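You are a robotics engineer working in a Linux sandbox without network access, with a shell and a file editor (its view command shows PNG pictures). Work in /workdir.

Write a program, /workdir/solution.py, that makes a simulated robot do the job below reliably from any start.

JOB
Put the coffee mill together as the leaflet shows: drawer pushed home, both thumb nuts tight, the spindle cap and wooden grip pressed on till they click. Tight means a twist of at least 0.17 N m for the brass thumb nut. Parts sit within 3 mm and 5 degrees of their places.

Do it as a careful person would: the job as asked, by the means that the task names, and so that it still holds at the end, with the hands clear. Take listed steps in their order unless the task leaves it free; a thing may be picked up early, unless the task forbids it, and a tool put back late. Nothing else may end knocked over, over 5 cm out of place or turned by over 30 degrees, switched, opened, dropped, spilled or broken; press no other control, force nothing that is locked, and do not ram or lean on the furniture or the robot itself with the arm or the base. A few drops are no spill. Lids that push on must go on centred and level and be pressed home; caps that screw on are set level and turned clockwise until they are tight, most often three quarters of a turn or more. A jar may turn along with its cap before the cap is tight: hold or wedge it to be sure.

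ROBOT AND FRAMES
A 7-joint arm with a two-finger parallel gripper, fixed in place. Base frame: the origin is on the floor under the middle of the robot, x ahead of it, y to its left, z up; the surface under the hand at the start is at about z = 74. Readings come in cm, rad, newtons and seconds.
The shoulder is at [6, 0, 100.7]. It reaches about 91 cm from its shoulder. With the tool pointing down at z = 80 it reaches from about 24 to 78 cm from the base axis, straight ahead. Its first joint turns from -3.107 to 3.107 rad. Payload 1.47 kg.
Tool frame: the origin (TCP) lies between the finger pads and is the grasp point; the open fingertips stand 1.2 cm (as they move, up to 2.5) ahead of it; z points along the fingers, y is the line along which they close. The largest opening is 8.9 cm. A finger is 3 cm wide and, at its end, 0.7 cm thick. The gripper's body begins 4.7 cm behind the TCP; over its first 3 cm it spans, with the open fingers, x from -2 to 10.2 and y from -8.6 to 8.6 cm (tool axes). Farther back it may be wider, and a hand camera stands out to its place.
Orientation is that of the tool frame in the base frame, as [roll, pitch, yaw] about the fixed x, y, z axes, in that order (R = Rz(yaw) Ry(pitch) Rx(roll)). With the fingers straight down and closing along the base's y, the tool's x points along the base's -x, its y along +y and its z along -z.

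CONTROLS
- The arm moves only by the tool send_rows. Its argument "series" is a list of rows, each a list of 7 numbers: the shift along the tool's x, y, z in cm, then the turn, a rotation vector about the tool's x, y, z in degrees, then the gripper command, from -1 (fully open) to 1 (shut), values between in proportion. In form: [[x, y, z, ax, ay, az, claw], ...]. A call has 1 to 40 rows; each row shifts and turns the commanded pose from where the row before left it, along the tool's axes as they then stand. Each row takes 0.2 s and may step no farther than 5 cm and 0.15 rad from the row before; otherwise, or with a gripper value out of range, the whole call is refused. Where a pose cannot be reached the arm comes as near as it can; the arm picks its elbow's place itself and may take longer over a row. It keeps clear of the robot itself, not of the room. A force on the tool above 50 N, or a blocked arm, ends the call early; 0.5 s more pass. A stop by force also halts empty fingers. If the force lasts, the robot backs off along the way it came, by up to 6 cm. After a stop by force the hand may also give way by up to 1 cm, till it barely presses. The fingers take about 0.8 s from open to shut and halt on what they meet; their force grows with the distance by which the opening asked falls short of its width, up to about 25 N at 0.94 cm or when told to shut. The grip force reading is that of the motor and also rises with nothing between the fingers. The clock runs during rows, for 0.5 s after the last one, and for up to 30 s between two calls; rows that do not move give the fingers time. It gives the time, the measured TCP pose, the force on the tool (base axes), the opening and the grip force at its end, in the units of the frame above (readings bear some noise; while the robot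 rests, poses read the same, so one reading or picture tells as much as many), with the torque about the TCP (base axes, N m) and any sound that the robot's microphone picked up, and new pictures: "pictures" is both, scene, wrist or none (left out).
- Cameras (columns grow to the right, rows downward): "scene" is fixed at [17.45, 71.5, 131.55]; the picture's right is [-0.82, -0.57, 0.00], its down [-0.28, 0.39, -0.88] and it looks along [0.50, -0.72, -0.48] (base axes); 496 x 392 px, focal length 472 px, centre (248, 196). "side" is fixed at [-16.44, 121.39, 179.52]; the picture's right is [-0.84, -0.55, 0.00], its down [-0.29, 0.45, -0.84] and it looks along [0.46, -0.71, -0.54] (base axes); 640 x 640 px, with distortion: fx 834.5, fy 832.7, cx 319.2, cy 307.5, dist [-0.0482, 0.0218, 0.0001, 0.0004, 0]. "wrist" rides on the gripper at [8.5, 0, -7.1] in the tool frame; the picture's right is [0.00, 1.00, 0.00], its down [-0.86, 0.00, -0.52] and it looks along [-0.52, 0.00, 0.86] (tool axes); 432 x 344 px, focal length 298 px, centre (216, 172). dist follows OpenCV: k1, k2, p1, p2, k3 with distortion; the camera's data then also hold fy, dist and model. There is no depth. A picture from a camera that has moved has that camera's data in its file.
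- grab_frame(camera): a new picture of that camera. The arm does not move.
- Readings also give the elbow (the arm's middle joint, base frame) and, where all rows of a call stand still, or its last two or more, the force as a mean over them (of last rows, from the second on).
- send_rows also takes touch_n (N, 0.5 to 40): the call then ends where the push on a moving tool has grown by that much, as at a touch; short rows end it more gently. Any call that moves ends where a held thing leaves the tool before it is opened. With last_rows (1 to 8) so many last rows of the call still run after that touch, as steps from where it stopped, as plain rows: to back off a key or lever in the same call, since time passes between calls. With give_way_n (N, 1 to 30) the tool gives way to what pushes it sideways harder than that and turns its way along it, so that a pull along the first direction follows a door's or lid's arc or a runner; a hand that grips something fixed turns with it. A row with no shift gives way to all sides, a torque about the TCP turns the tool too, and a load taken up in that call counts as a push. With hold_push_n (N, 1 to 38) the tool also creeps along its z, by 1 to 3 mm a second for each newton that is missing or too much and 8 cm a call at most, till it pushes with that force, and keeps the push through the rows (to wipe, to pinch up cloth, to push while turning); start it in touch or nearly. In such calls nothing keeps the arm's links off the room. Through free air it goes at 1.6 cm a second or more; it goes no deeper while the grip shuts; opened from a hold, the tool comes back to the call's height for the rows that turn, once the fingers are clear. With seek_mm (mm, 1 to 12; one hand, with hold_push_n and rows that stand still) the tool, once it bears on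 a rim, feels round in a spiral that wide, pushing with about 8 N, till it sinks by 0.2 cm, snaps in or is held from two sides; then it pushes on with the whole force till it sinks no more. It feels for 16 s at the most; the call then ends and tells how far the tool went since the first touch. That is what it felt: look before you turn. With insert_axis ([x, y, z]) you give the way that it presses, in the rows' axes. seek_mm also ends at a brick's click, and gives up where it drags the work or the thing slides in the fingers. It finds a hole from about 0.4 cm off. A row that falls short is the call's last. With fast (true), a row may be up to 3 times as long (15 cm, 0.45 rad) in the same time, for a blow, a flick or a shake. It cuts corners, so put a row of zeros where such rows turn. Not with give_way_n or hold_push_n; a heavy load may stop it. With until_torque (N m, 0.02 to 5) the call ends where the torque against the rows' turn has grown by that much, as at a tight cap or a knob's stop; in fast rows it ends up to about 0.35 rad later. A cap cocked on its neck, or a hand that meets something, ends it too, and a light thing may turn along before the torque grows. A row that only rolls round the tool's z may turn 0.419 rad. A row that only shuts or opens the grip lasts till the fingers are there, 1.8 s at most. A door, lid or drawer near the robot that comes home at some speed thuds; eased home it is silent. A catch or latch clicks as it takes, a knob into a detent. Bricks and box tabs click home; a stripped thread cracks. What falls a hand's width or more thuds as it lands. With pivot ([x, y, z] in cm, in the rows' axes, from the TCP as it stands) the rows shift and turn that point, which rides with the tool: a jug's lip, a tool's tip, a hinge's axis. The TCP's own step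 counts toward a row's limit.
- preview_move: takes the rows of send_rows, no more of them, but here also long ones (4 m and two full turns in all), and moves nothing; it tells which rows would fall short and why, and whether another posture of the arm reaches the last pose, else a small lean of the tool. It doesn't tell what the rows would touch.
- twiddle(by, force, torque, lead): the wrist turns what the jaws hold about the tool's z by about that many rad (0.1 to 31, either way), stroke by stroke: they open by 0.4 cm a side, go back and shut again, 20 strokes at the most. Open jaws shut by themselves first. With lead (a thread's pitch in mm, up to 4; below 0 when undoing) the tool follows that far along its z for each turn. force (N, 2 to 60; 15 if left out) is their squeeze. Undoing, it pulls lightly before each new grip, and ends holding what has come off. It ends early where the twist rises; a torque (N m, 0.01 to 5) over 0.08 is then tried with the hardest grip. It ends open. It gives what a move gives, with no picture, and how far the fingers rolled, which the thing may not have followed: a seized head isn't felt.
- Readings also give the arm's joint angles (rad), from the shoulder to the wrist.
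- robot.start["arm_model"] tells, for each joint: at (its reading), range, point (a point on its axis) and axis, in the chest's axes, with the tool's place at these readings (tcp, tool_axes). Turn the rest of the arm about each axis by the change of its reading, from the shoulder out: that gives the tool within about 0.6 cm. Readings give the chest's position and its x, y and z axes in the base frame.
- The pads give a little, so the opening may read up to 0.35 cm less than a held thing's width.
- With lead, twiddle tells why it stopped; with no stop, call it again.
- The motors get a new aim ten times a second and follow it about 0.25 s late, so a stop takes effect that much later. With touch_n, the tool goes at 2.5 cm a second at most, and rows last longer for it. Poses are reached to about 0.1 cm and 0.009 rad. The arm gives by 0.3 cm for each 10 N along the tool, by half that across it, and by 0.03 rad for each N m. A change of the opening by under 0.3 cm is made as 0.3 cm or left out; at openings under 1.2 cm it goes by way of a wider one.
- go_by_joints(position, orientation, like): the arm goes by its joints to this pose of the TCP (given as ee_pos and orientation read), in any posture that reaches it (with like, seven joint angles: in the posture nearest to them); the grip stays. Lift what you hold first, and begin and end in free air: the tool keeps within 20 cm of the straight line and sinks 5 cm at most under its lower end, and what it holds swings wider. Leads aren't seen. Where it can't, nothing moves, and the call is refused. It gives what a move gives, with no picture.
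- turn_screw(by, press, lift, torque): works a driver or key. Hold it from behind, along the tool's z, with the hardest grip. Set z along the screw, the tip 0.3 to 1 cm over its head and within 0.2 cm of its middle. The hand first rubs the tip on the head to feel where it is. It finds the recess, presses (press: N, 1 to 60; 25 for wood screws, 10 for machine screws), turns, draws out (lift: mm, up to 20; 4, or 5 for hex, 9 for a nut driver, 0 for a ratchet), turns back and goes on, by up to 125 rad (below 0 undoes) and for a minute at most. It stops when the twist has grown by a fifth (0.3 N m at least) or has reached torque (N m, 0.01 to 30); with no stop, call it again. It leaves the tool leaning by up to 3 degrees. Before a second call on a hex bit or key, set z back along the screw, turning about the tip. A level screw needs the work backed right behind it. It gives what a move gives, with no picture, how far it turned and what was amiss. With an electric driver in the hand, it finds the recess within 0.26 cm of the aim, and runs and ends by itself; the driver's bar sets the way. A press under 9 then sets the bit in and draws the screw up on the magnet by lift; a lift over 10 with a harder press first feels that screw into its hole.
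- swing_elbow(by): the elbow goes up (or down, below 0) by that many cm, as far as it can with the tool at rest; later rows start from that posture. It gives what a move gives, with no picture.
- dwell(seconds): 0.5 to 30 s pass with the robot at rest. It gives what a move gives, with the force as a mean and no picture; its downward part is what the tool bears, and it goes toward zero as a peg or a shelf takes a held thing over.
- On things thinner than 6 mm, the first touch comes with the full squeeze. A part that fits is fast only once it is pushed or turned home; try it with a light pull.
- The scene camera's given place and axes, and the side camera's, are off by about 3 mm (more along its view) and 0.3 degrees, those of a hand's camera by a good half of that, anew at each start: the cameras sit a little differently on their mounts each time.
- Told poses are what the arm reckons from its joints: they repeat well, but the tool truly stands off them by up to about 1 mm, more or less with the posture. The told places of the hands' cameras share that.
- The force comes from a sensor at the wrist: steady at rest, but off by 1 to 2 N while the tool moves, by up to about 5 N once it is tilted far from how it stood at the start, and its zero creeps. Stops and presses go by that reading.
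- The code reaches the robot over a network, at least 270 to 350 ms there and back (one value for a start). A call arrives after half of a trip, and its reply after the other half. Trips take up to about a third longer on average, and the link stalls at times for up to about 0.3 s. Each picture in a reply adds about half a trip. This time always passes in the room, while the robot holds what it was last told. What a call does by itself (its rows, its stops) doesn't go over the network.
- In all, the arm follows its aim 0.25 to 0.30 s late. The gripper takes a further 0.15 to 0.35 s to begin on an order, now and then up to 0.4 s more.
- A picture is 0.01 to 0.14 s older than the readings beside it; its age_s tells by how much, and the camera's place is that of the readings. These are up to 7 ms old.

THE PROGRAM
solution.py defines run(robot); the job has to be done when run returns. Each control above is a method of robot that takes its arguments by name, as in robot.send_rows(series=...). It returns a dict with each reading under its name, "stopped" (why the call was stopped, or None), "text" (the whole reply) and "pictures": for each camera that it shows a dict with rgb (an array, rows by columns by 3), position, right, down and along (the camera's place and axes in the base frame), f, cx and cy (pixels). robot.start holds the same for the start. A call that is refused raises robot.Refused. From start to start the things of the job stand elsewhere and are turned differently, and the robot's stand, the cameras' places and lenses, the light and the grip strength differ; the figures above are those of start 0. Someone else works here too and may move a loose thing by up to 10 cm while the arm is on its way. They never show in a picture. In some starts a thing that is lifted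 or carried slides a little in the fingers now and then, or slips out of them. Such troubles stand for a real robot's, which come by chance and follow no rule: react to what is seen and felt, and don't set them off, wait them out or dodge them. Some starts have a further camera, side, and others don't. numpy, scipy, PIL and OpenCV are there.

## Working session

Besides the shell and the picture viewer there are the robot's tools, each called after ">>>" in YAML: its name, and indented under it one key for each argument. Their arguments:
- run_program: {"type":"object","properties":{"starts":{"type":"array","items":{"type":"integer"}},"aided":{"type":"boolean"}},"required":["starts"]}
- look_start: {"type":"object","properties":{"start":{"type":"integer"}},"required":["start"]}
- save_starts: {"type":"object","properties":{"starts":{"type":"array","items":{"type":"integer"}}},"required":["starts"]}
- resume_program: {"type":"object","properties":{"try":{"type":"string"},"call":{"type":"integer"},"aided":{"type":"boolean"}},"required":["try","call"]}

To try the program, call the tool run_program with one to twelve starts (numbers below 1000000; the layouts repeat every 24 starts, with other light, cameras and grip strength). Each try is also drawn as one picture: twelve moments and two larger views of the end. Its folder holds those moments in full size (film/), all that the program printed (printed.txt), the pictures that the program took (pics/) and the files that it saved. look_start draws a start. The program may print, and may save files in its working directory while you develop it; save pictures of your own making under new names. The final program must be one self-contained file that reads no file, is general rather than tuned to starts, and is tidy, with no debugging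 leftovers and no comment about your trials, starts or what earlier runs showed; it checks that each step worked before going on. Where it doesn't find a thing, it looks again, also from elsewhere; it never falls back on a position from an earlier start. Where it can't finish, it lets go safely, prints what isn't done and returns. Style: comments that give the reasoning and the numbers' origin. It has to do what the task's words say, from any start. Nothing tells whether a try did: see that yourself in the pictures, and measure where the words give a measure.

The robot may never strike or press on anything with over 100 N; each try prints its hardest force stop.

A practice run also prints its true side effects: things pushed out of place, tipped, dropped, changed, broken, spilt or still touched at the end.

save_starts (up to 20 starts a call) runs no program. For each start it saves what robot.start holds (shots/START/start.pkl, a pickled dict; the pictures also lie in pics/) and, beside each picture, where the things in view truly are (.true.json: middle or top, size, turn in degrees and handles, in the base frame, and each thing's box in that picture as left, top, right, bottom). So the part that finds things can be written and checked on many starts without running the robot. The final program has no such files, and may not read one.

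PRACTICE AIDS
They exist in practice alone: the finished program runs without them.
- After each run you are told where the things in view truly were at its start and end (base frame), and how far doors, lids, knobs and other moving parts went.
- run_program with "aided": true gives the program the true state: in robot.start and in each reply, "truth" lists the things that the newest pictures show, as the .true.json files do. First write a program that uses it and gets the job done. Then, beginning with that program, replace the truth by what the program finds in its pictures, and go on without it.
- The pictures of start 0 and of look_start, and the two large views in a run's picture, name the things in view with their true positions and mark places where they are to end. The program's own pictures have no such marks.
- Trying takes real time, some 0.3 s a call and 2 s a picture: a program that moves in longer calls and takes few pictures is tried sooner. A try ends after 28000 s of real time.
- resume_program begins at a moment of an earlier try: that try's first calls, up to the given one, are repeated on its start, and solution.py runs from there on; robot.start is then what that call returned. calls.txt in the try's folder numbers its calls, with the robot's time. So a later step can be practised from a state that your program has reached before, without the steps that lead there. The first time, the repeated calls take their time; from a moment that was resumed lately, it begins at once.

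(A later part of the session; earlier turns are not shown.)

```bash
cd /workdir && cat src/j_job.py
```

```text
# ---------------------------------------------------------------- the job

# Where to try when a part misses an opening: the openings catch it from about 0.15 cm off.
PECKS = np.array([(0, 0, 0)] * 2 + [radius * turn(Z, angle)[:3, 0] for radius, angles in (
    (0.16, (0, 180, 60, 240, 120, 300)), (0.32, (0, 180, 45, 225, 135, 315, 90, 270))) for angle in angles])
WOBBLY = ("spindle", "crank")       # the spindle leans on its foot, and the crank turns with it
SAG = shift(z=0.09) @ turn(Y, 4)    # the crank hangs in the play of its hexagon


class Job(Handler):
    """The steps of the leaflet."""

    def mounted(self, name):
        return next(part for part in self.parts if part.name == name and part.seat is not None)

    def frame(self, guide):
        """The mill's frame as it would be if a mounted part sat exactly in its seat."""
        return self.mill.pose if guide == "mill" else self.mounted(guide).pose @ inverse(self.mounted(guide).seat)

    def refit_guide(self, guide, views):
        """Fit the mill, and the part on it that the next one has to fit, if enough of them shows."""
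        others = self.things() + [self.held] * bool(self.held)
        if not self.refit_mill(views) and evidence(self.mill, views, others)[1] > 600 * len(views):
            raise Trouble("the mill is not where it was")
        if guide == "mill":
            return
        part = self.mounted(guide)
        seat, starts = self.mill.pose @ part.seat, [part.pose]
        end = {"spindle": SPINDLE_END, "crank": CRANK_END}.get(guide, part.shape)
        others.remove(part)
        if sum(len(view.outline(Thing(end, part.pose), others)) for view in views) < 40:
            return
        doubt = (0.15, 0.15, 0.001, 0.001, 0.001, 0.001)
        if guide == "spindle":          # till the bush is on, its end can be 1.5 cm to any side
            x, y, _ = (inverse(seat) @ best_shift(end, seat, views, lattice(1.7, 0.08))[1])[:3, 3] / 12
            starts.append(seat @ nudge(np.array([0, 0, 0, -y, x, 0])))
            doubt = (0.06, 0.06, 0.001, 3, 3, 0.001)
        if guide == "crank":            # one picture can't tell how far it sags
            turned = max((best_shift(CRANK, seat @ turn(Z, yaw) @ SAG, views, lattice(0.15, 0.15))
                          for yaw in np.arange(-90, 90, 1.5)), key=first)[1]
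            starts, sag = (starts + [turned], 0.001) if len(views) == 1 else ([turned], 1.5)
            doubt = (0.03, 0.03, 0.001, 0.001, sag, 5)
        guesses = [Thing(part.shape, start) for start in starts]
        scores = [fit(guess, views, others, doubt, self.mill.pose, (4, 2.5, 2, 1.5), pivot=np.zeros(3)) for guess in guesses]
        if max(scores) > 0.33:          # one picture has to speak clearly for a jump
            part.pose = guesses[np.argmax(scores - 0.1 / len(views) ** 2 * np.arange(len(scores)))].pose
        LOG("guide", guide, np.round(scores, 2), (inverse(self.mill.pose) @ part.pose @ inverse(part.seat) @ shift(z=19))[:3, 3], np.degrees(rotation_vector(inverse(self.mill.pose) @ self.frame(guide))))  #D

    def sight_crank(self):
        """Look where the crank points.  Gives its angle from the leaflet's direction."""
        self.refit_guide("crank", self.look_at(self.mounted("crank"), 3))
        return heading((inverse(self.mill.pose) @ self.frame("crank"))[:3, 0])

    def work(self, poses, force=3.0):
        """Move the held part through poses while it is pressed lightly down."""
        self.move(*poses, step=0.1, degrees=2, hold_push_n=force, insert_axis=(-self.arm.aim[2, :3]).tolist())

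    def circle(self, radius, twist):
        """Free a part that hangs on an edge: twice round a small circle, with one twist to and fro."""
        start, axis = self.arm.aim, self.held.pose[:3, 3]
        self.work([raised(turn(Z, twist * np.sin(np.radians(angle / 2)), axis) @ start, radius * turn(Z, angle)[:3, 0])
                   for angle in range(0, 720, 45)] + [start], 4 if twist else 3)

    def snug(self, seat):
        """A lid has only 0.2 cm of play between the bridge and the hopper's rim.  So it is
        laid on the rim, slid up to the bridge, and worked along that till it drops in."""
        self.push(raised(self.arm.aim, -0.55 * seat[:3, 1]))
        LOG("snug", (inverse(seat) @ self.held.pose)[:3, 3], self.arm.force)  #D
        start = self.arm.aim
        self.work([raised(start, side * seat[:3, 0]) for side in (0.2, -0.2, 0.1, -0.1, 0)])
        LOG("snug", (inverse(seat) @ self.held.pose)[:3, 3], self.arm.force)  #D
        self.push(raised(self.arm.aim, -0.6 * Z))

    def caught(self):
        """Whether the held part is on a pin, which stops it to both sides.  It is
        tried the way that the fingers close, since along the pads it could swing."""
        start, way = self.arm.aim, unit(self.arm.aim[:3, 1] * [1, 1, 0])
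        for side in (1, -1):
            free = self.push(raised(start, 0.55 * side * way))
            LOG("caught?", not free, (self.arm.pose[:3, 3] - start[:3, 3]) @ way, self.arm.force)  #D
            self.move(start, step=0.2)
            if free:
                return False
        return True

    def lower(self, step, goal):
        """Bring the held part down through its gates to a goal in the mill's frame.  Part and gate
        are fitted in the same picture, so the errors of the camera and of the arm drop out."""
        arm, part = self.arm, self.held
        middle = carry(goal, part.shape.middle)[2]
        floor = step.seat[2, 3] + middle - carry(step.seat, part.shape.middle)[2]

        def tool_at(gate, height, peck=PECKS[0]):
            frame, aside = self.frame(gate.guide), gate.aside * step.seat[:3, 1] + (height - floor) * Z
            if gate.guide == "spindle":     # the part follows its lean, but stays level
                frame = raised(self.mill.pose, carry(frame, height * Z) - carry(self.mill.pose, height * Z))
            return shift(*peck) @ frame @ shift(*aside) @ goal @ inverse(self.hold)

        def foot(gate):
            frame = self.mill.pose if gate.guide == "spindle" else self.frame(gate.guide)
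            return carry(inverse(frame), part.middle)[2] - middle + floor

        def sight(gate, known_height=False):
            view = self.look()
            self.gauge(view, np.cross(view.tool[:3, 1], Z) if known_height else Z,
                       threaded=gate != step.gates[0] and step.gates[0].guide == "spindle")
            self.refit_guide(gate.guide, [view])
            SHOW("sight_" + part.name, [view], [part, self.mill] + [p for p in self.parts if p.seat is not None and p.name == gate.guide], self.things() + [part], True)  #D
            room = self.planner().crowding(tool_at(gate, floor + 0.4)[None, None], self.grasp.width)[0]
            if np.isinf(room) or not self.gauged:
                raise Trouble(f"the {part.name} has slid too far in the fingers")

        def depth(gate):
            """How far the part is through a gate.  The crank's end gives by 0.4 cm under a push."""
            return gate.height - 0.4 * (gate.guide == "crank") - foot(gate)

        def through(gate, peck, circling):
            """Try a spot.  A nut's thread may catch at once, so there the stud is felt for sideways."""
            deep = max(foot(gate) + depth(gate) - 0.75, floor - 0.3)
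            if self.push(tool_at(gate, gate.height + 0.4, peck), 0.4):
                self.push(tool_at(gate, deep, peck))
            if circling and depth(gate) < 0.42:
                self.circle(0.11, step.twist * (gate.guide == "bridge"))
                self.push(tool_at(gate, deep, peck))
            LOG("gate", gate.height, int(circling), round(foot(gate), 2), arm.force, (inverse(self.frame(gate.guide) @ step.seat) @ part.pose)[:2, 3])  #D
            if part.name == "nut" and -0.1 < depth(gate) <= 0.42:
                return self.caught()
            return depth(gate) > 0.42

        def sink(gate, below, peck):
            """Go on down to a height.  One that seemed through but soon sticks may only have slid in the fingers."""
            end = below - 0.35 * (below == floor and not step.drop)     # to be sure of touching the seat
            if below < foot(gate) - 0.6:
                self.push(tool_at(gate, below + 0.4, peck), 0.3)
            if foot(gate) > end + 0.15:
                self.push(tool_at(gate, end, peck))
            if part.name == "lid":          # on the rim it is 0.3 cm short, on the bridge 0.9
                LOG("lid", round(foot(gate), 2), arm.force)  #D
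                if on_rim := -0.3 < foot(gate) - floor < 0.62:
                    self.snug(self.mill.pose @ step.seat)
                return on_rim and foot(gate) > floor - 0.4
            for radius in (0.12, 0.22):
                LOG("stall?", round(foot(gate), 2), round(below, 2), arm.force)  #D
                if foot(gate) > below + 0.17:
                    self.circle(radius, step.twist * (below == floor))
                    self.push(tool_at(gate, end))
            return foot(gate) < below + 0.3 or depth(gate) > 0.6 or part.name == "nut"

        self.travel(tool_at(step.gates[0], step.gates[0].height + 2.2))
        for gate, below in zip(step.gates, [gate.height + 0.6 for gate in step.gates[1:]] + [floor]):
            for number, peck in enumerate(PECKS):
                error = foot(gate) - gate.height
                rested = number % 7 == 1 and abs(error) < 0.35 and gate.guide != "crank"
                if rested:          # resting on the gate tells how deep the part sits in the fingers
                    self.hold = inverse(arm.pose) @ raised(part.pose, -error * Z)
                if number:
                    back = 2.2 if number % 7 == 1 and gate == step.gates[0] else 0.6
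                    self.move(raised(arm.aim, (back + max(0, -error)) * Z), step=0.4)
                if not number or number % 7 == 1:
                    sight(gate, rested)
                if through(gate, peck, number > 0) and sink(gate, below, peck):
                    break
            else:
                raise Trouble(f"the {part.name} does not go into its place")
        LOG("lowered", round(foot(gate), 2), round(floor, 2), arm.force)  #D

    def slide_in(self, step):
        """Set the drawer's far end on the mill's foot, which leads into the opening, and slide it in."""
        def tool_at(out, up, nose, aside=0.0):
            return (self.mill.pose @ step.seat @ shift(aside, -out, up)
                    @ turn(X, -nose, DRAWER.bounds[1]) @ inverse(self.hold))

        self.travel(tool_at(12.1, 2.5, 2))
        self.gauge(self.look())
        self.push(tool_at(12.1, 0.6, 2), 0.4)
        for up, aside in itertools.product((-0.08, 0.12), (0, 0.2, -0.2, 0.4, -0.4)):
            self.move(tool_at(11.9, up, 2, aside), step=0.2)
            entered = self.push(tool_at(10.3, up, 1.5, aside), 0.12, 5)
            LOG("drawer", up, aside, entered, carry(inverse(self.mill.pose), self.held.pose[:3, 3]), self.arm.force)  #D
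            if not entered:
                continue
            for lift in (0, 0.25, -0.2):        # it may rub on the floor or the roof
                self.move(raised(self.arm.aim, lift * Z), step=0.2)
                if self.push(tool_at(DRAWER_OUT, 0.05 + lift, 0.3, aside / 2), 0.3, 6):
                    return
                LOG("drawer", carry(inverse(self.mill.pose), self.held.pose[:3, 3]), self.arm.force)  #D
            if length(self.held.pose[:3, 3] - carry(self.mill.pose, step.seat[:3, 3])) < 6.5:   # the roof keeps it from tipping
                return
        self.move(tool_at(12.1, 0.1, 2), tool_at(12.1, 3, 2), step=0.5)
        raise Trouble("the drawer does not go into its opening")

    def push_drawer(self, part, step):
        """Ease the drawer home with the edge of the shut fingers on its knob."""
        def tool_at(out):
            return (self.mill.pose @ step.seat @ shift(0, -4.7 - out, 1.75 + finger_reach(0)) @ hand_down(90))

        out = length(part.pose[:3, 3] - (self.mill.pose @ step.seat)[:3, 3])
        self.arm.grip(0)
        self.travel(backed(tool_at(out + 1), HOVER))
        if self.push(tool_at(out + 1), 0.5):
            self.push(tool_at(0.8), 0.3, 8)
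            self.push(tool_at(-0.5), 0.08, 8)   # the mill itself slides at about 14 N
            LOG("pushed", (inverse(tool_at(0)) @ self.arm.pose)[:3, 3], self.arm.force)  #D
        self.move(self.arm.aim @ shift(-1))
        self.move(backed(self.arm.aim, HOVER + 2))

    def tighten(self, part, step):
        """Run the nut down its stud in strokes of the wrist, till two of them in a row end at the torque.
        The thread advances about 0.1 cm a turn, so it takes some eight strokes."""
        arm, stud = self.arm, carry(self.mill.pose, step.seat[:3, 3])
        bearing = heading(stud - arm.shoulder) + 150

        def tool_at(tips):
            return shift(*stud[:2], tips + finger_reach(2.4)) @ hand_down(bearing)

        def spin(angle, **options):
            return arm.glide(*(arm.aim @ turn(Z, share * angle / 3) for share in (1, 2, 3)), degrees=20, **options)

        tips = max(part.pose[2, 3] + 0.1, stud[2] + 0.35)   # they stay clear of the bridge
        arm.grip(3.6)
        self.travel(backed(tool_at(tips), HOVER))
        self.refit_guide("mill", [self.look()])
        stud, stops = carry(self.mill.pose, step.seat[:3, 3]), 0
        if not self.push(tool_at(tips), 0.3):
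            self.move(backed(arm.aim, HOVER))
            raise Trouble("the fingers met something on their way to the nut")
        for stroke in range(16):
            arm.grip(0)
            # Weak fingers slip on the nut at about 0.2 N m, so after a while less is asked.
            torque, zero = TIGHT + (0.035 if stroke < 10 else 0.012), arm.twist
            spin(300, until_torque=torque, **({"hold_push_n": 3} if not stroke else {}))
            stops = stops + 1 if "torque grew" in arm.stopped or abs(arm.twist - zero) > torque else 0
            LOG("stroke", stroke, stops, arm.opening, arm.pose[:3, 3] - stud, arm.force, round(arm.twist - zero, 3))  #D
            if stops == 2:
                break
            arm.grip(3.5)
            spin(wrap(heading(arm.aim[:3, 0]) - bearing + 150) - 150)
            tips = max(tips - 0.09, stud[2] + 0.35)
            arm.glide(tool_at(tips))
        self.release(3.6)
        if stops < 2:
            raise Trouble("the nut has not come tight")

    def press(self, part, step):
        """Press on the part's top with the shut fingertips, harder and harder till it clicks."""
        arm, top = self.arm, carry(part.pose, part.shape.bounds[1, 2] * Z)
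        tool = shift(*top + finger_reach(0) * Z) @ hand_down(heading(top - arm.shoulder))
        if arm.clicked:
            return
        arm.grip(0)
        self.travel(backed(tool, 3))
        self.push(backed(tool, 0.5), 0.4)
        self.push(backed(tool, -0.8))
        for force in (8, 14, 20, 26, 32, 38):
            arm.send([[0, 0, 0, 0, 0, 0, 1]] * 12, hold_push_n=force)
            LOG("press", force, arm.pose[:3, 3] - tool[:3, 3], arm.force, arm.clicked)  #D
            if arm.clicked:
                break
        else:                   # a push fit may need 45 N; plain rows stop by themselves at 50
            arm.send([[0, 0, 0.1, 0, 0, 0, 1]] * 8)
        arm.aim = arm.pose
        self.move(backed(tool, 0.5), step=0.3)
        self.move(backed(tool, 4))
        if not arm.clicked:
            raise Trouble(f"the {part.name} has not clicked")

    def examine(self, part, step):
        """Look at a part on the mill, from more sides if in doubt.  Gives how far short of
        its seat it is; one that is out of line counts as loose, and one not seen as lost."""
        guide, views = step.gates[-1].guide if step.gates else "mill", []
        # The smaller the part, the less a fit tells of its lean; on the spindle it leans along.
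        slant = max(10 * (guide in WOBBLY or part.name in WOBBLY), 2.5 + 14 / part.shape.size)
        for count, least in ((2, 0.47), (4, 0.38)):
            views = self.look_at(part, count, views=views)
            self.refit_guide("spindle" if guide == "burr" else guide, views)    # the bridge will hide the spindle
            seat, others = self.frame(guide) @ step.seat, self.things(part)
            way, found = seat[:3, 2] if step.gates else -seat[:3, 1], []
            for start in (part.pose, seat, best_shift(part.shape, seat, views, np.arange(-0.2, 9, 0.1)[:, None] * way)[1]):
                guess = Thing(part.shape, start)
                found.append((fit(guess, views, others, (0.4, 0.4, 0.4, 5, 5, 5 if part.spins else 0.001), start), guess.pose))
            worth, pose = max(found, key=first)
            error = carry(pose, part.shape.middle * Z) - carry(seat, part.shape.middle * Z)
            short, aside = error @ way, length(np.cross(error, way))
            askew = max(angle_between(pose[:3, k], seat[:3, k]) for k in ((0, 2) if part.name == "lid" else (2,)))
            LOG("examine", part.name, [round(f[0], 2) for f in found], "short %.2f aside %.2f askew %.1f" % (short, aside, askew))  #D
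            SHOW("examine_" + part.name, views, [Thing(part.shape, pose)], others)  #D
            if worth > least and aside < (1 if part.name in ("spindle", "drawer") else 0.38) and askew < slant:
                # All but the two with play rest flat, whatever the fit's noise says.
                part.pose = pose if part.name in WOBBLY else raised(seat, carry(pose, part.shape.middle) - carry(seat, part.shape.middle))
                if count > 2 or not step.slack < short < 0.45:
                    return short
        if worth < FAIR:
            part.lose()
            raise Trouble(f"the {part.name} is not to be seen in its place")
        part.pose, part.seat = pose, None
        raise Trouble(f"the {part.name} is not in line with its place")

    def mount(self, part, step):
        """Take a loose part and put it on the mill.  If no grasp does for both, it is first moved to a handier spot."""
        if step.name == "grip":
            self.sight_crank()
        views, frame = self.find(part), self.frame("crank" if step.name == "grip" else "mill")
        seat, lift = frame @ step.seat, LIFT * Z
        error = part.middle - carry(seat, part.shape.middle)
        if length(error) < 0.15 and angle_between(part.alike(part.pose)[:, :3, 2], Z).min() < 10:
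            part.seat, part.pose = step.seat, seat      # it has slid into its seat by itself
            return
        if step.gates:
            if length(error[:2]) < 1.5:                 # it hangs above its seat
                lift = max(LIFT, TABLE + step.gates[0].height + 1 - carry(part.pose, part.shape.skin)[:, 2].min()) * Z
            entry = (step.gates[0].height - step.seat[2, 3] + 2.2) * Z
            goals = part.alike(raised(seat, (step.proud + step.drop) * Z))
        else:
            entry, goals = (DRAWER_OUT - 12) * seat[:3, 1], (seat @ shift(0, -DRAWER_OUT))[None]
        planner = self.planner(part)
        planner.things = [Thing(SPINDLE, self.mill.pose @ thing.seat) if thing.shape is SPINDLE and thing.seat is not None
                          else thing for thing in planner.things]   # a leaning spindle gives way
        plan = planner.carrying(part, lift, goals, 0, entry)
        LOG("plan", part.name, round(planner.cost, 1), plan and (round(plan[0].cost, 1), round(angle_between((plan[1] @ plan[0].tool)[:3, 2], -Z)), round(angle_between((plan[2] @ plan[0].tool)[:3, 2], -Z))))  #D
        if plan is None:
            return self.set_aside(part, views, lift=lift)
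        self.arm.clicked = False
        self.take(part, *plan[:2], views, lift)
        try:
            self.lower(step, inverse(frame) @ plan[2]) if step.gates else self.slide_in(step)
        except Trouble:
            if self.held and step.gates and length(part.middle[:2] - seat[:2, 3]) < 6:     # straight up and off again
                lowest = carry(part.pose, part.shape.skin)[:, 2].min()
                self.push(raised(self.arm.aim, max(0, TABLE + step.gates[0].height + 1.5 - lowest) * Z), 0.4, 12)
            raise
        self.release()
        # From here on its pose is kept close to the seat's, whichever way round it went on.
        part.seat, part.pose = step.seat, raised(seat, part.middle - carry(seat, part.shape.middle))

    def do(self, step):
        """Carry out a step, and look that it has worked."""
        finish = {"drawer": self.push_drawer, "nut": self.tighten, "cap": self.press, "grip": self.press}.get(step.name)
        seat = carry(self.mill.pose, step.seat[:3, 3])
        started = step.gates[0].height - step.seat[2, 3] + 0.1 if step.gates else 7
        part = min((part for part in self.parts if part.name == step.name and part.seat is None),
                   key=lambda part: 999 if part.pose is None else length(part.middle - seat))
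        for attempt in range(12):
            try:
                if part.seat is None:
                    self.mount(part, step)
                if part.seat is None:
                    continue
                short, fast = self.examine(part, step), False
                if finish and short < started:
                    finish(part, step)
                    short, fast = self.examine(part, step), bool(step.proud)
                if short < max(step.slack, 0.27 * (attempt > 2)):   # the task allows 0.3 cm
                    return
                part.seat = part.seat if fast or step.name == "drawer" else None
                raise Trouble(f"the {part.name} is {short:.1f} cm short of its seat")
            except Trouble as trouble:
                self.recover(trouble)
        raise Trouble(f"the {part.name} did not get into its place")

    def aim_crank(self):
        """Pressing the cap and the grip may have turned the crank.  Lead it back with the fingers loosely round the grip."""
        def tool_at(angle):
            return self.mill.pose @ turn(Z, angle) @ shift(THROW, 0, 19.3 + finger_reach(3.1)) @ hand_down()

        for allowed in (1.3, 1.5, 2, 4):    # at the grip, 2 degrees make 0.3 cm
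            angle = self.sight_crank()
            grip = self.mounted("grip")
            grip.pose = self.frame("crank") @ grip.seat
            if abs(angle) < allowed:
                return
            self.arm.grip(4.8)
            self.travel(backed(tool_at(angle), HOVER))
            if self.push(tool_at(angle), 0.4):
                self.arm.grip(3.1)      # the gap to either side is worth half a degree
                self.move(*map(tool_at, np.linspace(angle, -0.5 * np.sign(angle), 6)), step=0.3, touch_n=10)
                grip.pose = self.mill.pose @ SAG @ grip.seat
            self.release(4.8)
        raise Trouble("the crank does not point as in the leaflet")

    def right_spindle(self):
        """The presses leave the spindle leaning toward the crank in the play of its bearings.  Take it by the
        cap, first across the crank and then along it, rock it over, and leave it on the mill's axis."""
        for yaw in (0, 90):
            self.arm.grip(3.6)
            self.travel(backed(self.mill.pose @ shift(z=18.5 + finger_reach(1.8)) @ hand_down(yaw), HOVER))
            self.refit_guide("mill", [self.look()])
            tool = self.mill.pose @ shift(z=18.5 + finger_reach(1.8)) @ hand_down(yaw)
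            if self.push(tool, 0.3):
                self.arm.grip(0)
                LOG("right", yaw, self.arm.opening, self.arm.force)  #D
                if yaw:
                    self.move(raised(tool, -0.55 * self.mill.pose[:3, 0]), step=0.05, touch_n=5)
                    LOG("rocked", (inverse(self.mill.pose) @ self.arm.pose)[:3, 3], self.arm.force)  #D
                    self.move(tool, step=0.1)
            self.release(3.6)

    def withdraw(self):
        """Leave the hand empty and well above the mill."""
        try:
            if self.held:
                self.let_go()
            self.travel(shift(self.arm.shoulder[0] + 36, 0, 110) @ hand_down())
            self.arm.grip(WIDEST)
        except Trouble as trouble:
            print("The hand stays where it is:", trouble)


def persist(action):
    """Do something, with two more tries if it fails."""
    for _ in range(2):
        try:
            return action()
        except Trouble as trouble:
            print("Trying again:", trouble)
    return action()


def run(robot):
    job, steps = Job(robot), list(STEPS)
    try:
        persist(job.take_stock)
        job.bring_mill()
        while steps:
            CHECKPOINT(job, steps)  #D
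            job.do(steps[0])
            steps.pop(0)
        persist(job.right_spindle)
        persist(job.aim_crank)
        LOG("END angle", heading((inverse(job.mill.pose) @ job.frame("crank"))[:3, 0]), job.arm.clicked); END(job)  #D
        print("The mill is put together.")
    except Trouble as trouble:
        print(f"Stopped: {trouble}.  Not done:", ", ".join(step.name for step in steps) or "the crank's direction")
    job.withdraw()
```

```bash
cd /workdir && cat src/h_scout.py src/g_parts.py
```

```text
# ---------------------------------------------------------------- knowing where things are

class Scout:
    """Moves the hand among the things on the table, and keeps track of where they are."""

    def __init__(self, robot):
        self.robot, self.arm = robot, Arm(robot)
        self.lens = Lens(robot.start["pictures"]["wrist"], self.arm.pose)
        self.parts, self.boards, self.others, self.mill = new_parts(), [], [], Thing(MILL)
        self.held = self.grasp = self.hold = None   # the part in the fingers, their grasp, its pose in the tool's frame
        self.gauged = True                          # whether the last picture bore that pose out
        self.first_survey = []
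        self.barred = []                            # hand poses in which a grasp has failed

    def things(self, *but):
        return [thing for thing in (*self.boards, self.mill, *self.others, *self.parts)
                if thing.pose is not None and thing is not self.held and thing not in but]

    def planner(self, *but):
        return Planner(self.arm, self.things(*but), self.barred)

    def look(self):
        return View(self.robot.grab_frame(camera="wrist")["pictures"]["wrist"], self.lens, self.arm.opening)

    def feel(self):
        """Note where the held part now is, and make sure that it is still between the pads."""
        if self.held is None:
            return
        part = self.held
        part.pose = self.arm.pose @ self.hold
        if "left the tool" in self.arm.stopped:
            self.arm.grip(0)    # the fingers close in on it again if it only slid
        if self.arm.opening < 0.25:
            self.held = None
            part.lose()
            raise Trouble(f"the {part.name} slipped out of the fingers")

    def move(self, *goals, **options):
        """Glide, and go on after a stop that only came from a hitch in the grip.  True if nothing was met."""
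        for _ in range(4):
            arrived = self.arm.glide(*goals, **options)
            hitch = "left the tool" in self.arm.stopped
            self.feel()
            if not hitch or len(goals) > 1:
                break
        return arrived

    def travel(self, goal):
        """Go to a pose by a way that is clear of all known things."""
        for _ in range(4):
            balls = hand_balls(round(self.arm.opening, 1))
            if self.held:
                balls = np.r_[balls, dots(carry(self.hold, self.held.shape.skin))]
            route = self.planner().route(goal, balls)
            LOG("route", goal[:3, 3], route and len(route))  #D
            if route is None:
                raise Trouble("there is no clear way for the hand")
            if all(self.arm.jump(joints) for joints in route):
                return self.feel()
            why = self.arm.stopped
            self.feel()
            if "left the tool" not in why:
                break
        raise Trouble(f"the arm was stopped on its way: {why}")

    def aimed(self, attitudes, eyes):
        """Tool poses with these attitudes that bring the camera to these points."""
        tools = np.array(attitudes)
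        tools[..., :3, 3] = eyes - tools[..., :3, :3] @ self.lens.mount[:3, 3]
        return tools

    def survey(self):
        """Pictures of the whole table from three arcs round the shoulder.  The camera stays 34 cm
        above it, where a picture spans 50 cm, and the fingertips 20 cm, above all that stands there."""
        start = raised(self.arm.pose, max(0, 110 - self.arm.pose[2, 3]) * Z)
        if self.mill.pose is None:      # the elbow may start out low and to one side
            with suppress(Trouble):
                self.arm.jump(self.arm.solve(start)[0][0])
        views, sense = [], -1 if self.arm.pose[1, 3] > 0 else 1
        for radius, pitch, span, count in ((44, 22, 54, 5), (60, 28, 54, 8), (76, 45, 49, 8)):
            for bearing in sense * np.linspace(-span, span, count):
                eye = self.arm.shoulder * [1, 1, 0] + radius * turn(Z, bearing)[:3, 0] + 108 * Z
                self.travel(self.aimed(hand_down(bearing, pitch), eye))
                if self.arm.opening < WIDEST - 0.2:
                    self.arm.grip(WIDEST)
                views.append(self.look())
            sense = -sense
        return views

    def look_at(self, thing, count=2, distance=None, views=()):
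        """Add to some pictures of a thing till there are so many, from directions well apart.
        At the usual distance the thing fills the picture's middle, just beyond the fingertips."""
        views, distance = list(views), distance or 15 + 0.7 * thing.shape.size
        points = carry(thing.pose, thing.shape.core[:16])
        attitudes = np.array([hand_down(yaw, pitch) for yaw in range(0, 360, 20) for pitch in (-12, 0, 15, 30, 45)] * 4)
        sights, farther = (attitudes @ self.lens.mount)[:, :3, 2], np.repeat([0, 3, 7, 13], len(attitudes) // 4)
        eyes = thing.middle - (distance + farther[:, None]) * sights
        tools, planner = self.aimed(attitudes, eyes), self.planner()
        costs = 0.15 * planner.awkwardness(tools) + farther / 3
        free = np.isfinite(costs) & (clearance(posed(tools, hand_balls(WIDEST)), planner.things, limit=2.1) > 2)
        eyes, sights, tools, costs = eyes[free], sights[free], tools[free], costs[free]
        if not len(tools):
            raise Trouble("the camera can't get near enough")
        joints = self.arm.solve(tools)[0]
        costs += planner.stretching(tools[:, None])
        checked = np.zeros(len(tools), bool)
        while len(views) < count:
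            effort = 0.6 * np.abs(joints - self.arm.joints).max(1)
            for view in views:
                effort += 8 * np.maximum(0, 1 - angle_between(sights, thing.middle - view.camera[:3, 3]) / 50)
            while not checked[best := np.argmin(costs + effort)]:
                checked[best] = True
                costs[best] += 6 * hidden(points, eyes[best], self.things(thing)).mean()
            if not np.isfinite(costs[best]):
                raise Trouble("the camera can't get near enough")
            self.travel(tools[best])
            if self.arm.opening < WIDEST - 0.2:
                self.arm.grip(WIDEST)
            views.append(self.look())
        return views

    def take_stock(self):
        """Find all that is on the table, and learn the camera's errors on the way."""
        self.parts, self.boards, self.others, self.mill = new_parts(), [], [], Thing(MILL)
        views = self.first_survey = self.survey()
        learn_table_tint(self.lens, views)
        self.boards, self.mill = find_boards(views), find_mill(views)
        calibrate(self.lens, views, [*self.boards, self.mill], [self.mill])
        self.others = [find_leaflet(views, self.boards[1])]
        self.others += find_clutter(views, [self.mill, *self.others])
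        find_parts(self.parts, views, self.things(), [board.middle for board in self.boards])
        close = self.look_at(self.mill, 5, 23)
        face_front(self.mill, close)
        calibrate(self.lens, views + close, [*self.boards, self.mill], self.things(*self.boards))
        face_front(self.mill, close)
        for part in self.parts:         # wood on the bare table, say, is hard to tell from afar
            if part.pose is None:
                self.inspect(part, self.search_table(part, views))
        LOG("lens", self.lens.error[:3, 3], np.degrees(rotation_vector(self.lens.error)), "missing", [p.name for p in self.parts if p.pose is None])  #D
        SHOW("mill", close, [self.mill], self.things())  #D

    def place_mill(self, pose):
        """What is on the mill goes along with it."""
        for part in self.parts:
            if part.seat is not None:
                part.pose = pose @ inverse(self.mill.pose) @ part.pose
        self.mill.pose = pose

    def refit_mill(self, views, doubt=0.3, reaches=(4, 2.5, 2, 1.5), guess=None):
        mill = Thing(MILL, self.mill.pose if guess is None else guess)
        worth = fit(mill, views, self.things(self.mill) + [self.held] * bool(self.held),
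                    (doubt, doubt, 0.001, 0.001, 0.001, 10 * doubt), reaches=reaches)
        LOG("mill", round(worth, 2), "moved", mill.pose[:2, 3] - self.mill.pose[:2, 3], round(heading(mill.pose[:3, 0]) - heading(self.mill.pose[:3, 0]), 1))  #D
        if worth > FAIR:
            self.place_mill(mill.pose)
        return worth > FAIR

    def search_mill(self, views, reach, swing):
        """Look for the mill within some distance and angle of where it was."""
        offsets = lattice(reach, 0.3)
        guesses = [best_shift(MILL, self.mill.pose @ turn(Z, yaw), views, offsets) for yaw in range(-swing, swing + 1, 2)]
        return self.refit_mill(views, 1.0, (8, 5, 3, 2), max(guesses, key=first)[1])

    def check_mill(self):
        """Make sure of where the mill stands; it may have been pushed, or moved by someone."""
        if not self.refit_mill(self.look_at(self.mill, 2, 26), 1.0, (8, 5, 3, 2)):
            self.search_mill(self.look_at(self.mill, 3, 36), 12, 44)
            if not self.refit_mill(self.look_at(self.mill, 2, 26), 1.0, (8, 5, 3, 2)):
                raise Trouble("the mill is not where it was")

    def confirm(self, part, views):
        """Fit a loose part afresh in close pictures, and give the score.  From afar, a small one that lies may pass for upright."""
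        others, guess = self.things(part), Thing(part.shape, part.pose)
        fit(guess, views, others, (1, 1, 0.5, 15, 15, 15), reaches=(8, 5, 3, 2, 1.5))
        found = [(belief(part, guess.pose, views, others), guess.pose)]
        if found[0][0] < (0.8 if part.shape.size < 2.5 else SURE):
            place = np.array([*part.middle[:2], carry(part.pose, part.shape.skin)[:, 2].min() + 0.9])
            found += [locate(part, views, others, [place], upright, 4) for upright in (True, False)]
        worth, part.pose = max(found, key=first)
        part.settle()
        # Far out, all pictures are from one side and tell the distance badly; but no part lies under the table's top.
        sight = views[0].camera[:3, 3] - part.middle
        sunk = TABLE - 0.1 - carry(part.pose, part.shape.skin)[:, 2].min()
        part.pose = raised(part.pose, max(0, sunk) * sight / sight[2])
        LOG("confirm", part.name, [round(f[0], 2) for f in found], part.middle, round(tilt_of(part.pose)))  #D
        SHOW("confirm_" + part.name, views, [part], others)  #D
        return worth - 0.15 * sum(length(part.middle - phantom) < 1.5 for phantom in part.phantoms)

    def suspects(self, part, views, places):
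        """The few poses at these places that the pictures speak for at all, the likeliest first."""
        others = self.things(part)
        LOG("search", part.name, part.last)  #D
        found = [max((locate(part, views, others, [place], upright, 3) for upright in (True, False)), key=first)
                 for place in places]
        LOG("suspects", part.name, [(round(w, 2), carry(p, part.shape.middle).round()) for w, p in sorted(found, key=first)[::-1][:4] if w])  #D
        return [pose for worth, pose in sorted(found, key=first)[::-1][:3] if worth > 0.3]

    def search_near(self, part):
        views = self.look_at(Thing(CAP, shift(*part.last[:2], TABLE + 1)), 4, 32)
        return self.suspects(part, views, seeds(part, views, self.things(), TABLE + 1.5, [part.last], 8))

    def search_on_mill(self, part):
        """A part may lie on the mill at any height, so the search starts from each spot where a small ball would rest."""
        spots = self.mill.pose[:3, 3] + lattice(9, 1.2 + 0.8 * part.shape.size)
        columns = spots[:, None] + np.arange(17, 0, -0.4)[:, None] * Z
        gaps = clearance(dots(columns.reshape(-1, 3))[:, None], self.things(), limit=0.6).reshape(len(spots), -1)
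        spots = columns[np.arange(len(spots)), np.argmax(gaps < 0.5, 1)] + 0.6 * Z
        return self.suspects(part, self.look_at(Thing(CAP, self.mill.pose @ shift(z=11)), 4, 22), spots)

    def search_table(self, part, views=None):
        """A wooden part gets lost in the table's grain, but that is the same as in the first survey."""
        homes, places = [thing.middle for thing in (*self.boards, self.mill)], []
        if views is None:
            views = self.survey()
            places = seeds(part, views, self.things(), TABLE + 1.5, homes, 20, self.first_survey)
        places += [place for place in seeds(part, views, self.things(), TABLE + 1.5, homes, 16)
                   if all(length(place - other) > 1.5 for other in places)]
        return self.suspects(part, views, places)

    def inspect(self, part, poses):
        """Look closely at poses till one is clearly the part's, and else take the best.
        Gives the pictures that show it there, or None."""
        best = FAIR, None, None
        for pose in poses:
            try:
                part.pose = pose
                worth = self.confirm(part, views := self.look_at(part))
                best = max(best, (worth, part.pose, views), key=first)
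            except Trouble as trouble:
                print(f"No close look for the {part.name}:", trouble)
            part.pose = None
            if best[0] > CLEAR:
                break
        part.pose = best[1]
        return best[2]

    def find(self, part):
        """Get close pictures of a loose part.  If it isn't where it was, look ever farther round for it."""
        if part.pose is not None:
            part.last = part.middle
            if views := self.inspect(part, [part.pose]):
                return views
        searches = [self.search_table, self.search_on_mill]
        if part.last is not None:
            searches = [self.search_near] + searches
            if length((part.last - self.mill.middle)[:2]) < 14:
                searches = searches[-1:] + searches[:-1]

        def leads():
            for search in searches:
                try:
                    yield from search(part)
                except Trouble as trouble:
                    print(f"A search for the {part.name} was given up:", trouble)

        if views := self.inspect(part, leads()):
            return views
        raise Trouble(f"the {part.name} is nowhere to be seen")

    def review(self, thing):
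        """Something unforeseen is near a thing.  Someone may have put a part there from up to
        10 cm away, so make sure of each loose one that a look from afar doesn't show in its place."""
        views = self.look_at(Thing(CAP, shift(*thing.middle)), 3, 34)
        for part in self.parts:
            near = part.pose is not None and length(part.middle - thing.middle) < 15 + part.shape.size + thing.shape.size
            if near and part is not thing and part.seat is None:
                guess = Thing(part.shape, part.pose)
                if fit(guess, views, self.things(part), (0.2, 0.2, 0.2, 1, 1, 1), reaches=(3, 2, 1.5)) < FAIR:
                    LOG("review", part.name)  #D
                    self.find(part)


# ---------------------------------------------------------------- the parts and their seats

def both_ways(width, foot, top, across, cost=0.0):
    return [Pinch(width, foot, top, side * np.array(across), cost) for side in (1, -1)]


def barrel(shape, width, foot, top):
    """A round part is pinched by its widest band or, if it lies in a tight spot, by its two ends."""
    middle, half = shape.middle, 0.4 * width * X
    return [Pinch(width, foot, top), Pinch(2 * middle[2], middle - half, middle + half, Z, 30)]


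def new_parts():
    """The mill's parts.  Large and plain ones come first, since what is found is left out of later
    searches.  The widths are what the fingers read on them; a pinch far from the weight costs more."""
    rim = both_ways(0.66, (4.95, 0, 2.95), (5.38, 0, 4.2), (1.25, 0, -0.43)) + [Pinch(5.3, 0, 1.1, Y, 20)]
    bar = [pinch for x in (0, -2, 2, -3.6, 3.6) for pinch in both_ways(2.2, (x, 0, 0), (x, 0, 0.8), Y, 0.5 * abs(x))]
    bar += [pinch for x in (-2.6, 2.6) for pinch in both_ways(0.8, (x, -1.1, 0.4), (x, 1.1, 0.4), Z, 15)]
    hub = [Pinch(2.4, 0.05, 1.3, Y), Pinch(2.4, 0.05, 1.3, -Y, 3)]     # on the arm's side, the camera can't see the spindle
    hub += both_ways(1.14, (3.3, 0, 0.55), (3.3, 0, 1.2), Y, 4) + both_ways(0.64, (THROW, 0, 1.4), (THROW, 0, 3.1), X, 6)
    knob = [Pinch(1.41, (0, KNOB, 0.9), (0, KNOB, 2.05), turn(Z, yaw)[:3, 0]) for yaw in range(0, 360, 45)]
    knob += [pinch for x in (0, -0.9, 0.9) for pinch in both_ways(4.35, (x - 0.6, 3.37, 0.5), (x + 0.6, 3.37, 0.5), Y, 8)]
    knob += [pinch for x in (-3, 3) for pinch in both_ways(0.72, (x, 1.4, 0.36), (x, 4, 0.36), Z, 15)]
    walls = [pinch for x in (0, -2.6, 2.6) for pinch in both_ways(0.99, (x, -0.5, 3.0), (x, -0.5, 4.8), Y, 0.4 * abs(x))]
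    walls += [pinch for x in (-4.38, 4.38) for y in (2.0, 5.5, 9) for pinch in both_ways(0.48, (x, y, 2), (x, y, 4), X, 3)]
    walls += both_ways(0.48, (0, 11.06, 2), (0, 11.06, 4), Y, 3)
    pillar, nut = barrel(PILLAR, 1.6, 0, 4.7), barrel(NUT, 2.4, 0.4, 1.4)
    return [Part("hopper", HOPPER, BRASS, rim, lies=45),
            Part("bridge", BRIDGE, BLACK, bar, spins=2, flips=True),
            Part("crank", CRANK, BLACK, hub, spins=1),
            *(Part("lid", LID, WOOD, knob, spins=1) for _ in range(2)),
            Part("drawer", DRAWER, WOOD, walls, spins=1),
            Part("washer", WASHER, RED, barrel(WASHER, 2.8, 0, 0.4), flips=True),
            Part("wheel", WHEEL, STEEL, barrel(WHEEL, 4.0, 0, 0.8), flips=True),
            Part("burr", BURR, DULL_STEEL, barrel(BURR, 4.2, 0.05, 2.55), flips=True),
            Part("spindle", SPINDLE, DULL_STEEL, [Pinch(0.8, 4.8, 10.4)], lies=85),
            Part("collar", COLLAR, STEEL, barrel(COLLAR, 2.2, 0, 0.8), flips=True),
            Part("spring", SPRING, STEEL, barrel(SPRING, 1.6, 0, 1.95), flips=True),
            *(Part("pillar", PILLAR, BRASS, pillar, flips=True) for _ in range(2)),
            Part("bush", BUSH, BRONZE, barrel(BUSH, 2.4, 0.8, 1.5) + [Pinch(1.3, 0, 0.8, Y, 15)], lies=55),
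            *(Part("nut", NUT, PALE_BRASS, nut) for _ in range(2)),
            Part("cap", CAP, BRASS, barrel(CAP, 1.76, 0, 1.2)),
            Part("grip", GRIP, WOOD, barrel(GRIP, 2.76, 2.2, 3.4), lies=77)]


TIP, STUD_TOP = 19.3, 15.9      # heights in the mill of the spindle's and the studs' ends
DRAWER_OUT = 4.5                # the drawer is let go this far out; its weight is then over the mill's foot
TIGHT = 0.17                    # N m, from the task

# A height in the mill at which a part's foot has to find an opening, the thing
# that it must fit there, and how far to the back of its seat it should pass.
Gate = namedtuple("Gate", "height guide aside", defaults=[0.0])


class Step:
    """A step of the leaflet: a part, its seat in the mill's frame, and its gates.  A part that slides down by
    itself is let go `drop` above its seat, which keeps the fingertips off the mill.  One that has
    to be screwed or pressed goes in freely only to `proud` above it.  Twisting helps a tight one in.
    It counts as seated if pictures show it less than `slack` short."""

    def __init__(self, name, seat, *gates, drop=0.0, proud=0.0, twist=0, slack=0.22):
        self.name, self.seat, self.drop, self.proud, self.twist = name, seat, drop, proud, twist
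        self.slack = 0.44 if proud else slack   # a click or the torque tells more than a picture
        self.gates = [Gate(*gate) for gate in gates]


ON_TIP, ON_STUD = (TIP, "spindle"), (STUD_TOP, "mill")
STEPS = [Step("drawer", shift(0, -6.5, 1.15)),
         Step("burr", shift(z=7.8), (9.3, "mill"), drop=0.45),
         Step("spindle", shift(z=6.02), (10.4, "mill"), (7.6, "mill"), slack=0.5),      # beside its bearing it is 1.4 short
         Step("spring", shift(z=10.4), ON_TIP, drop=0.45),
         Step("collar", shift(z=12.35), ON_TIP, drop=0.3),
         *(Step("pillar", shift(x, 0, 9.0), ON_STUD) for x in (-STUD, STUD)),
         Step("hopper", shift(z=9.35), (TIP, "mill"), (10.4, "burr")),
         Step("bridge", shift(z=13.7), ON_TIP, ON_STUD),
         Step("bush", shift(z=13.75), ON_TIP, (14.5, "bridge"), twist=16),
         *(Step("nut", shift(x, 0, 14.5), ON_STUD, proud=0.8) for x in (-STUD, STUD)),
         *(Step("lid", shift(z=13.25) @ turn(Z, yaw), (15.2, "hopper", 0.3), slack=0.13) for yaw in (0, 180)),
         Step("wheel", shift(z=15.3), ON_TIP, drop=0.3),
         Step("washer", shift(z=16.1), ON_TIP, drop=0.3),
         Step("crank", shift(z=16.55), ON_TIP, twist=24),    # the hexagons have 9 degrees of play to either side
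         Step("cap", shift(z=18.2), ON_TIP, proud=0.1),
         Step("grip", shift(THROW, 0, 17.85), (19.75, "crank"), proud=0.1)]
```

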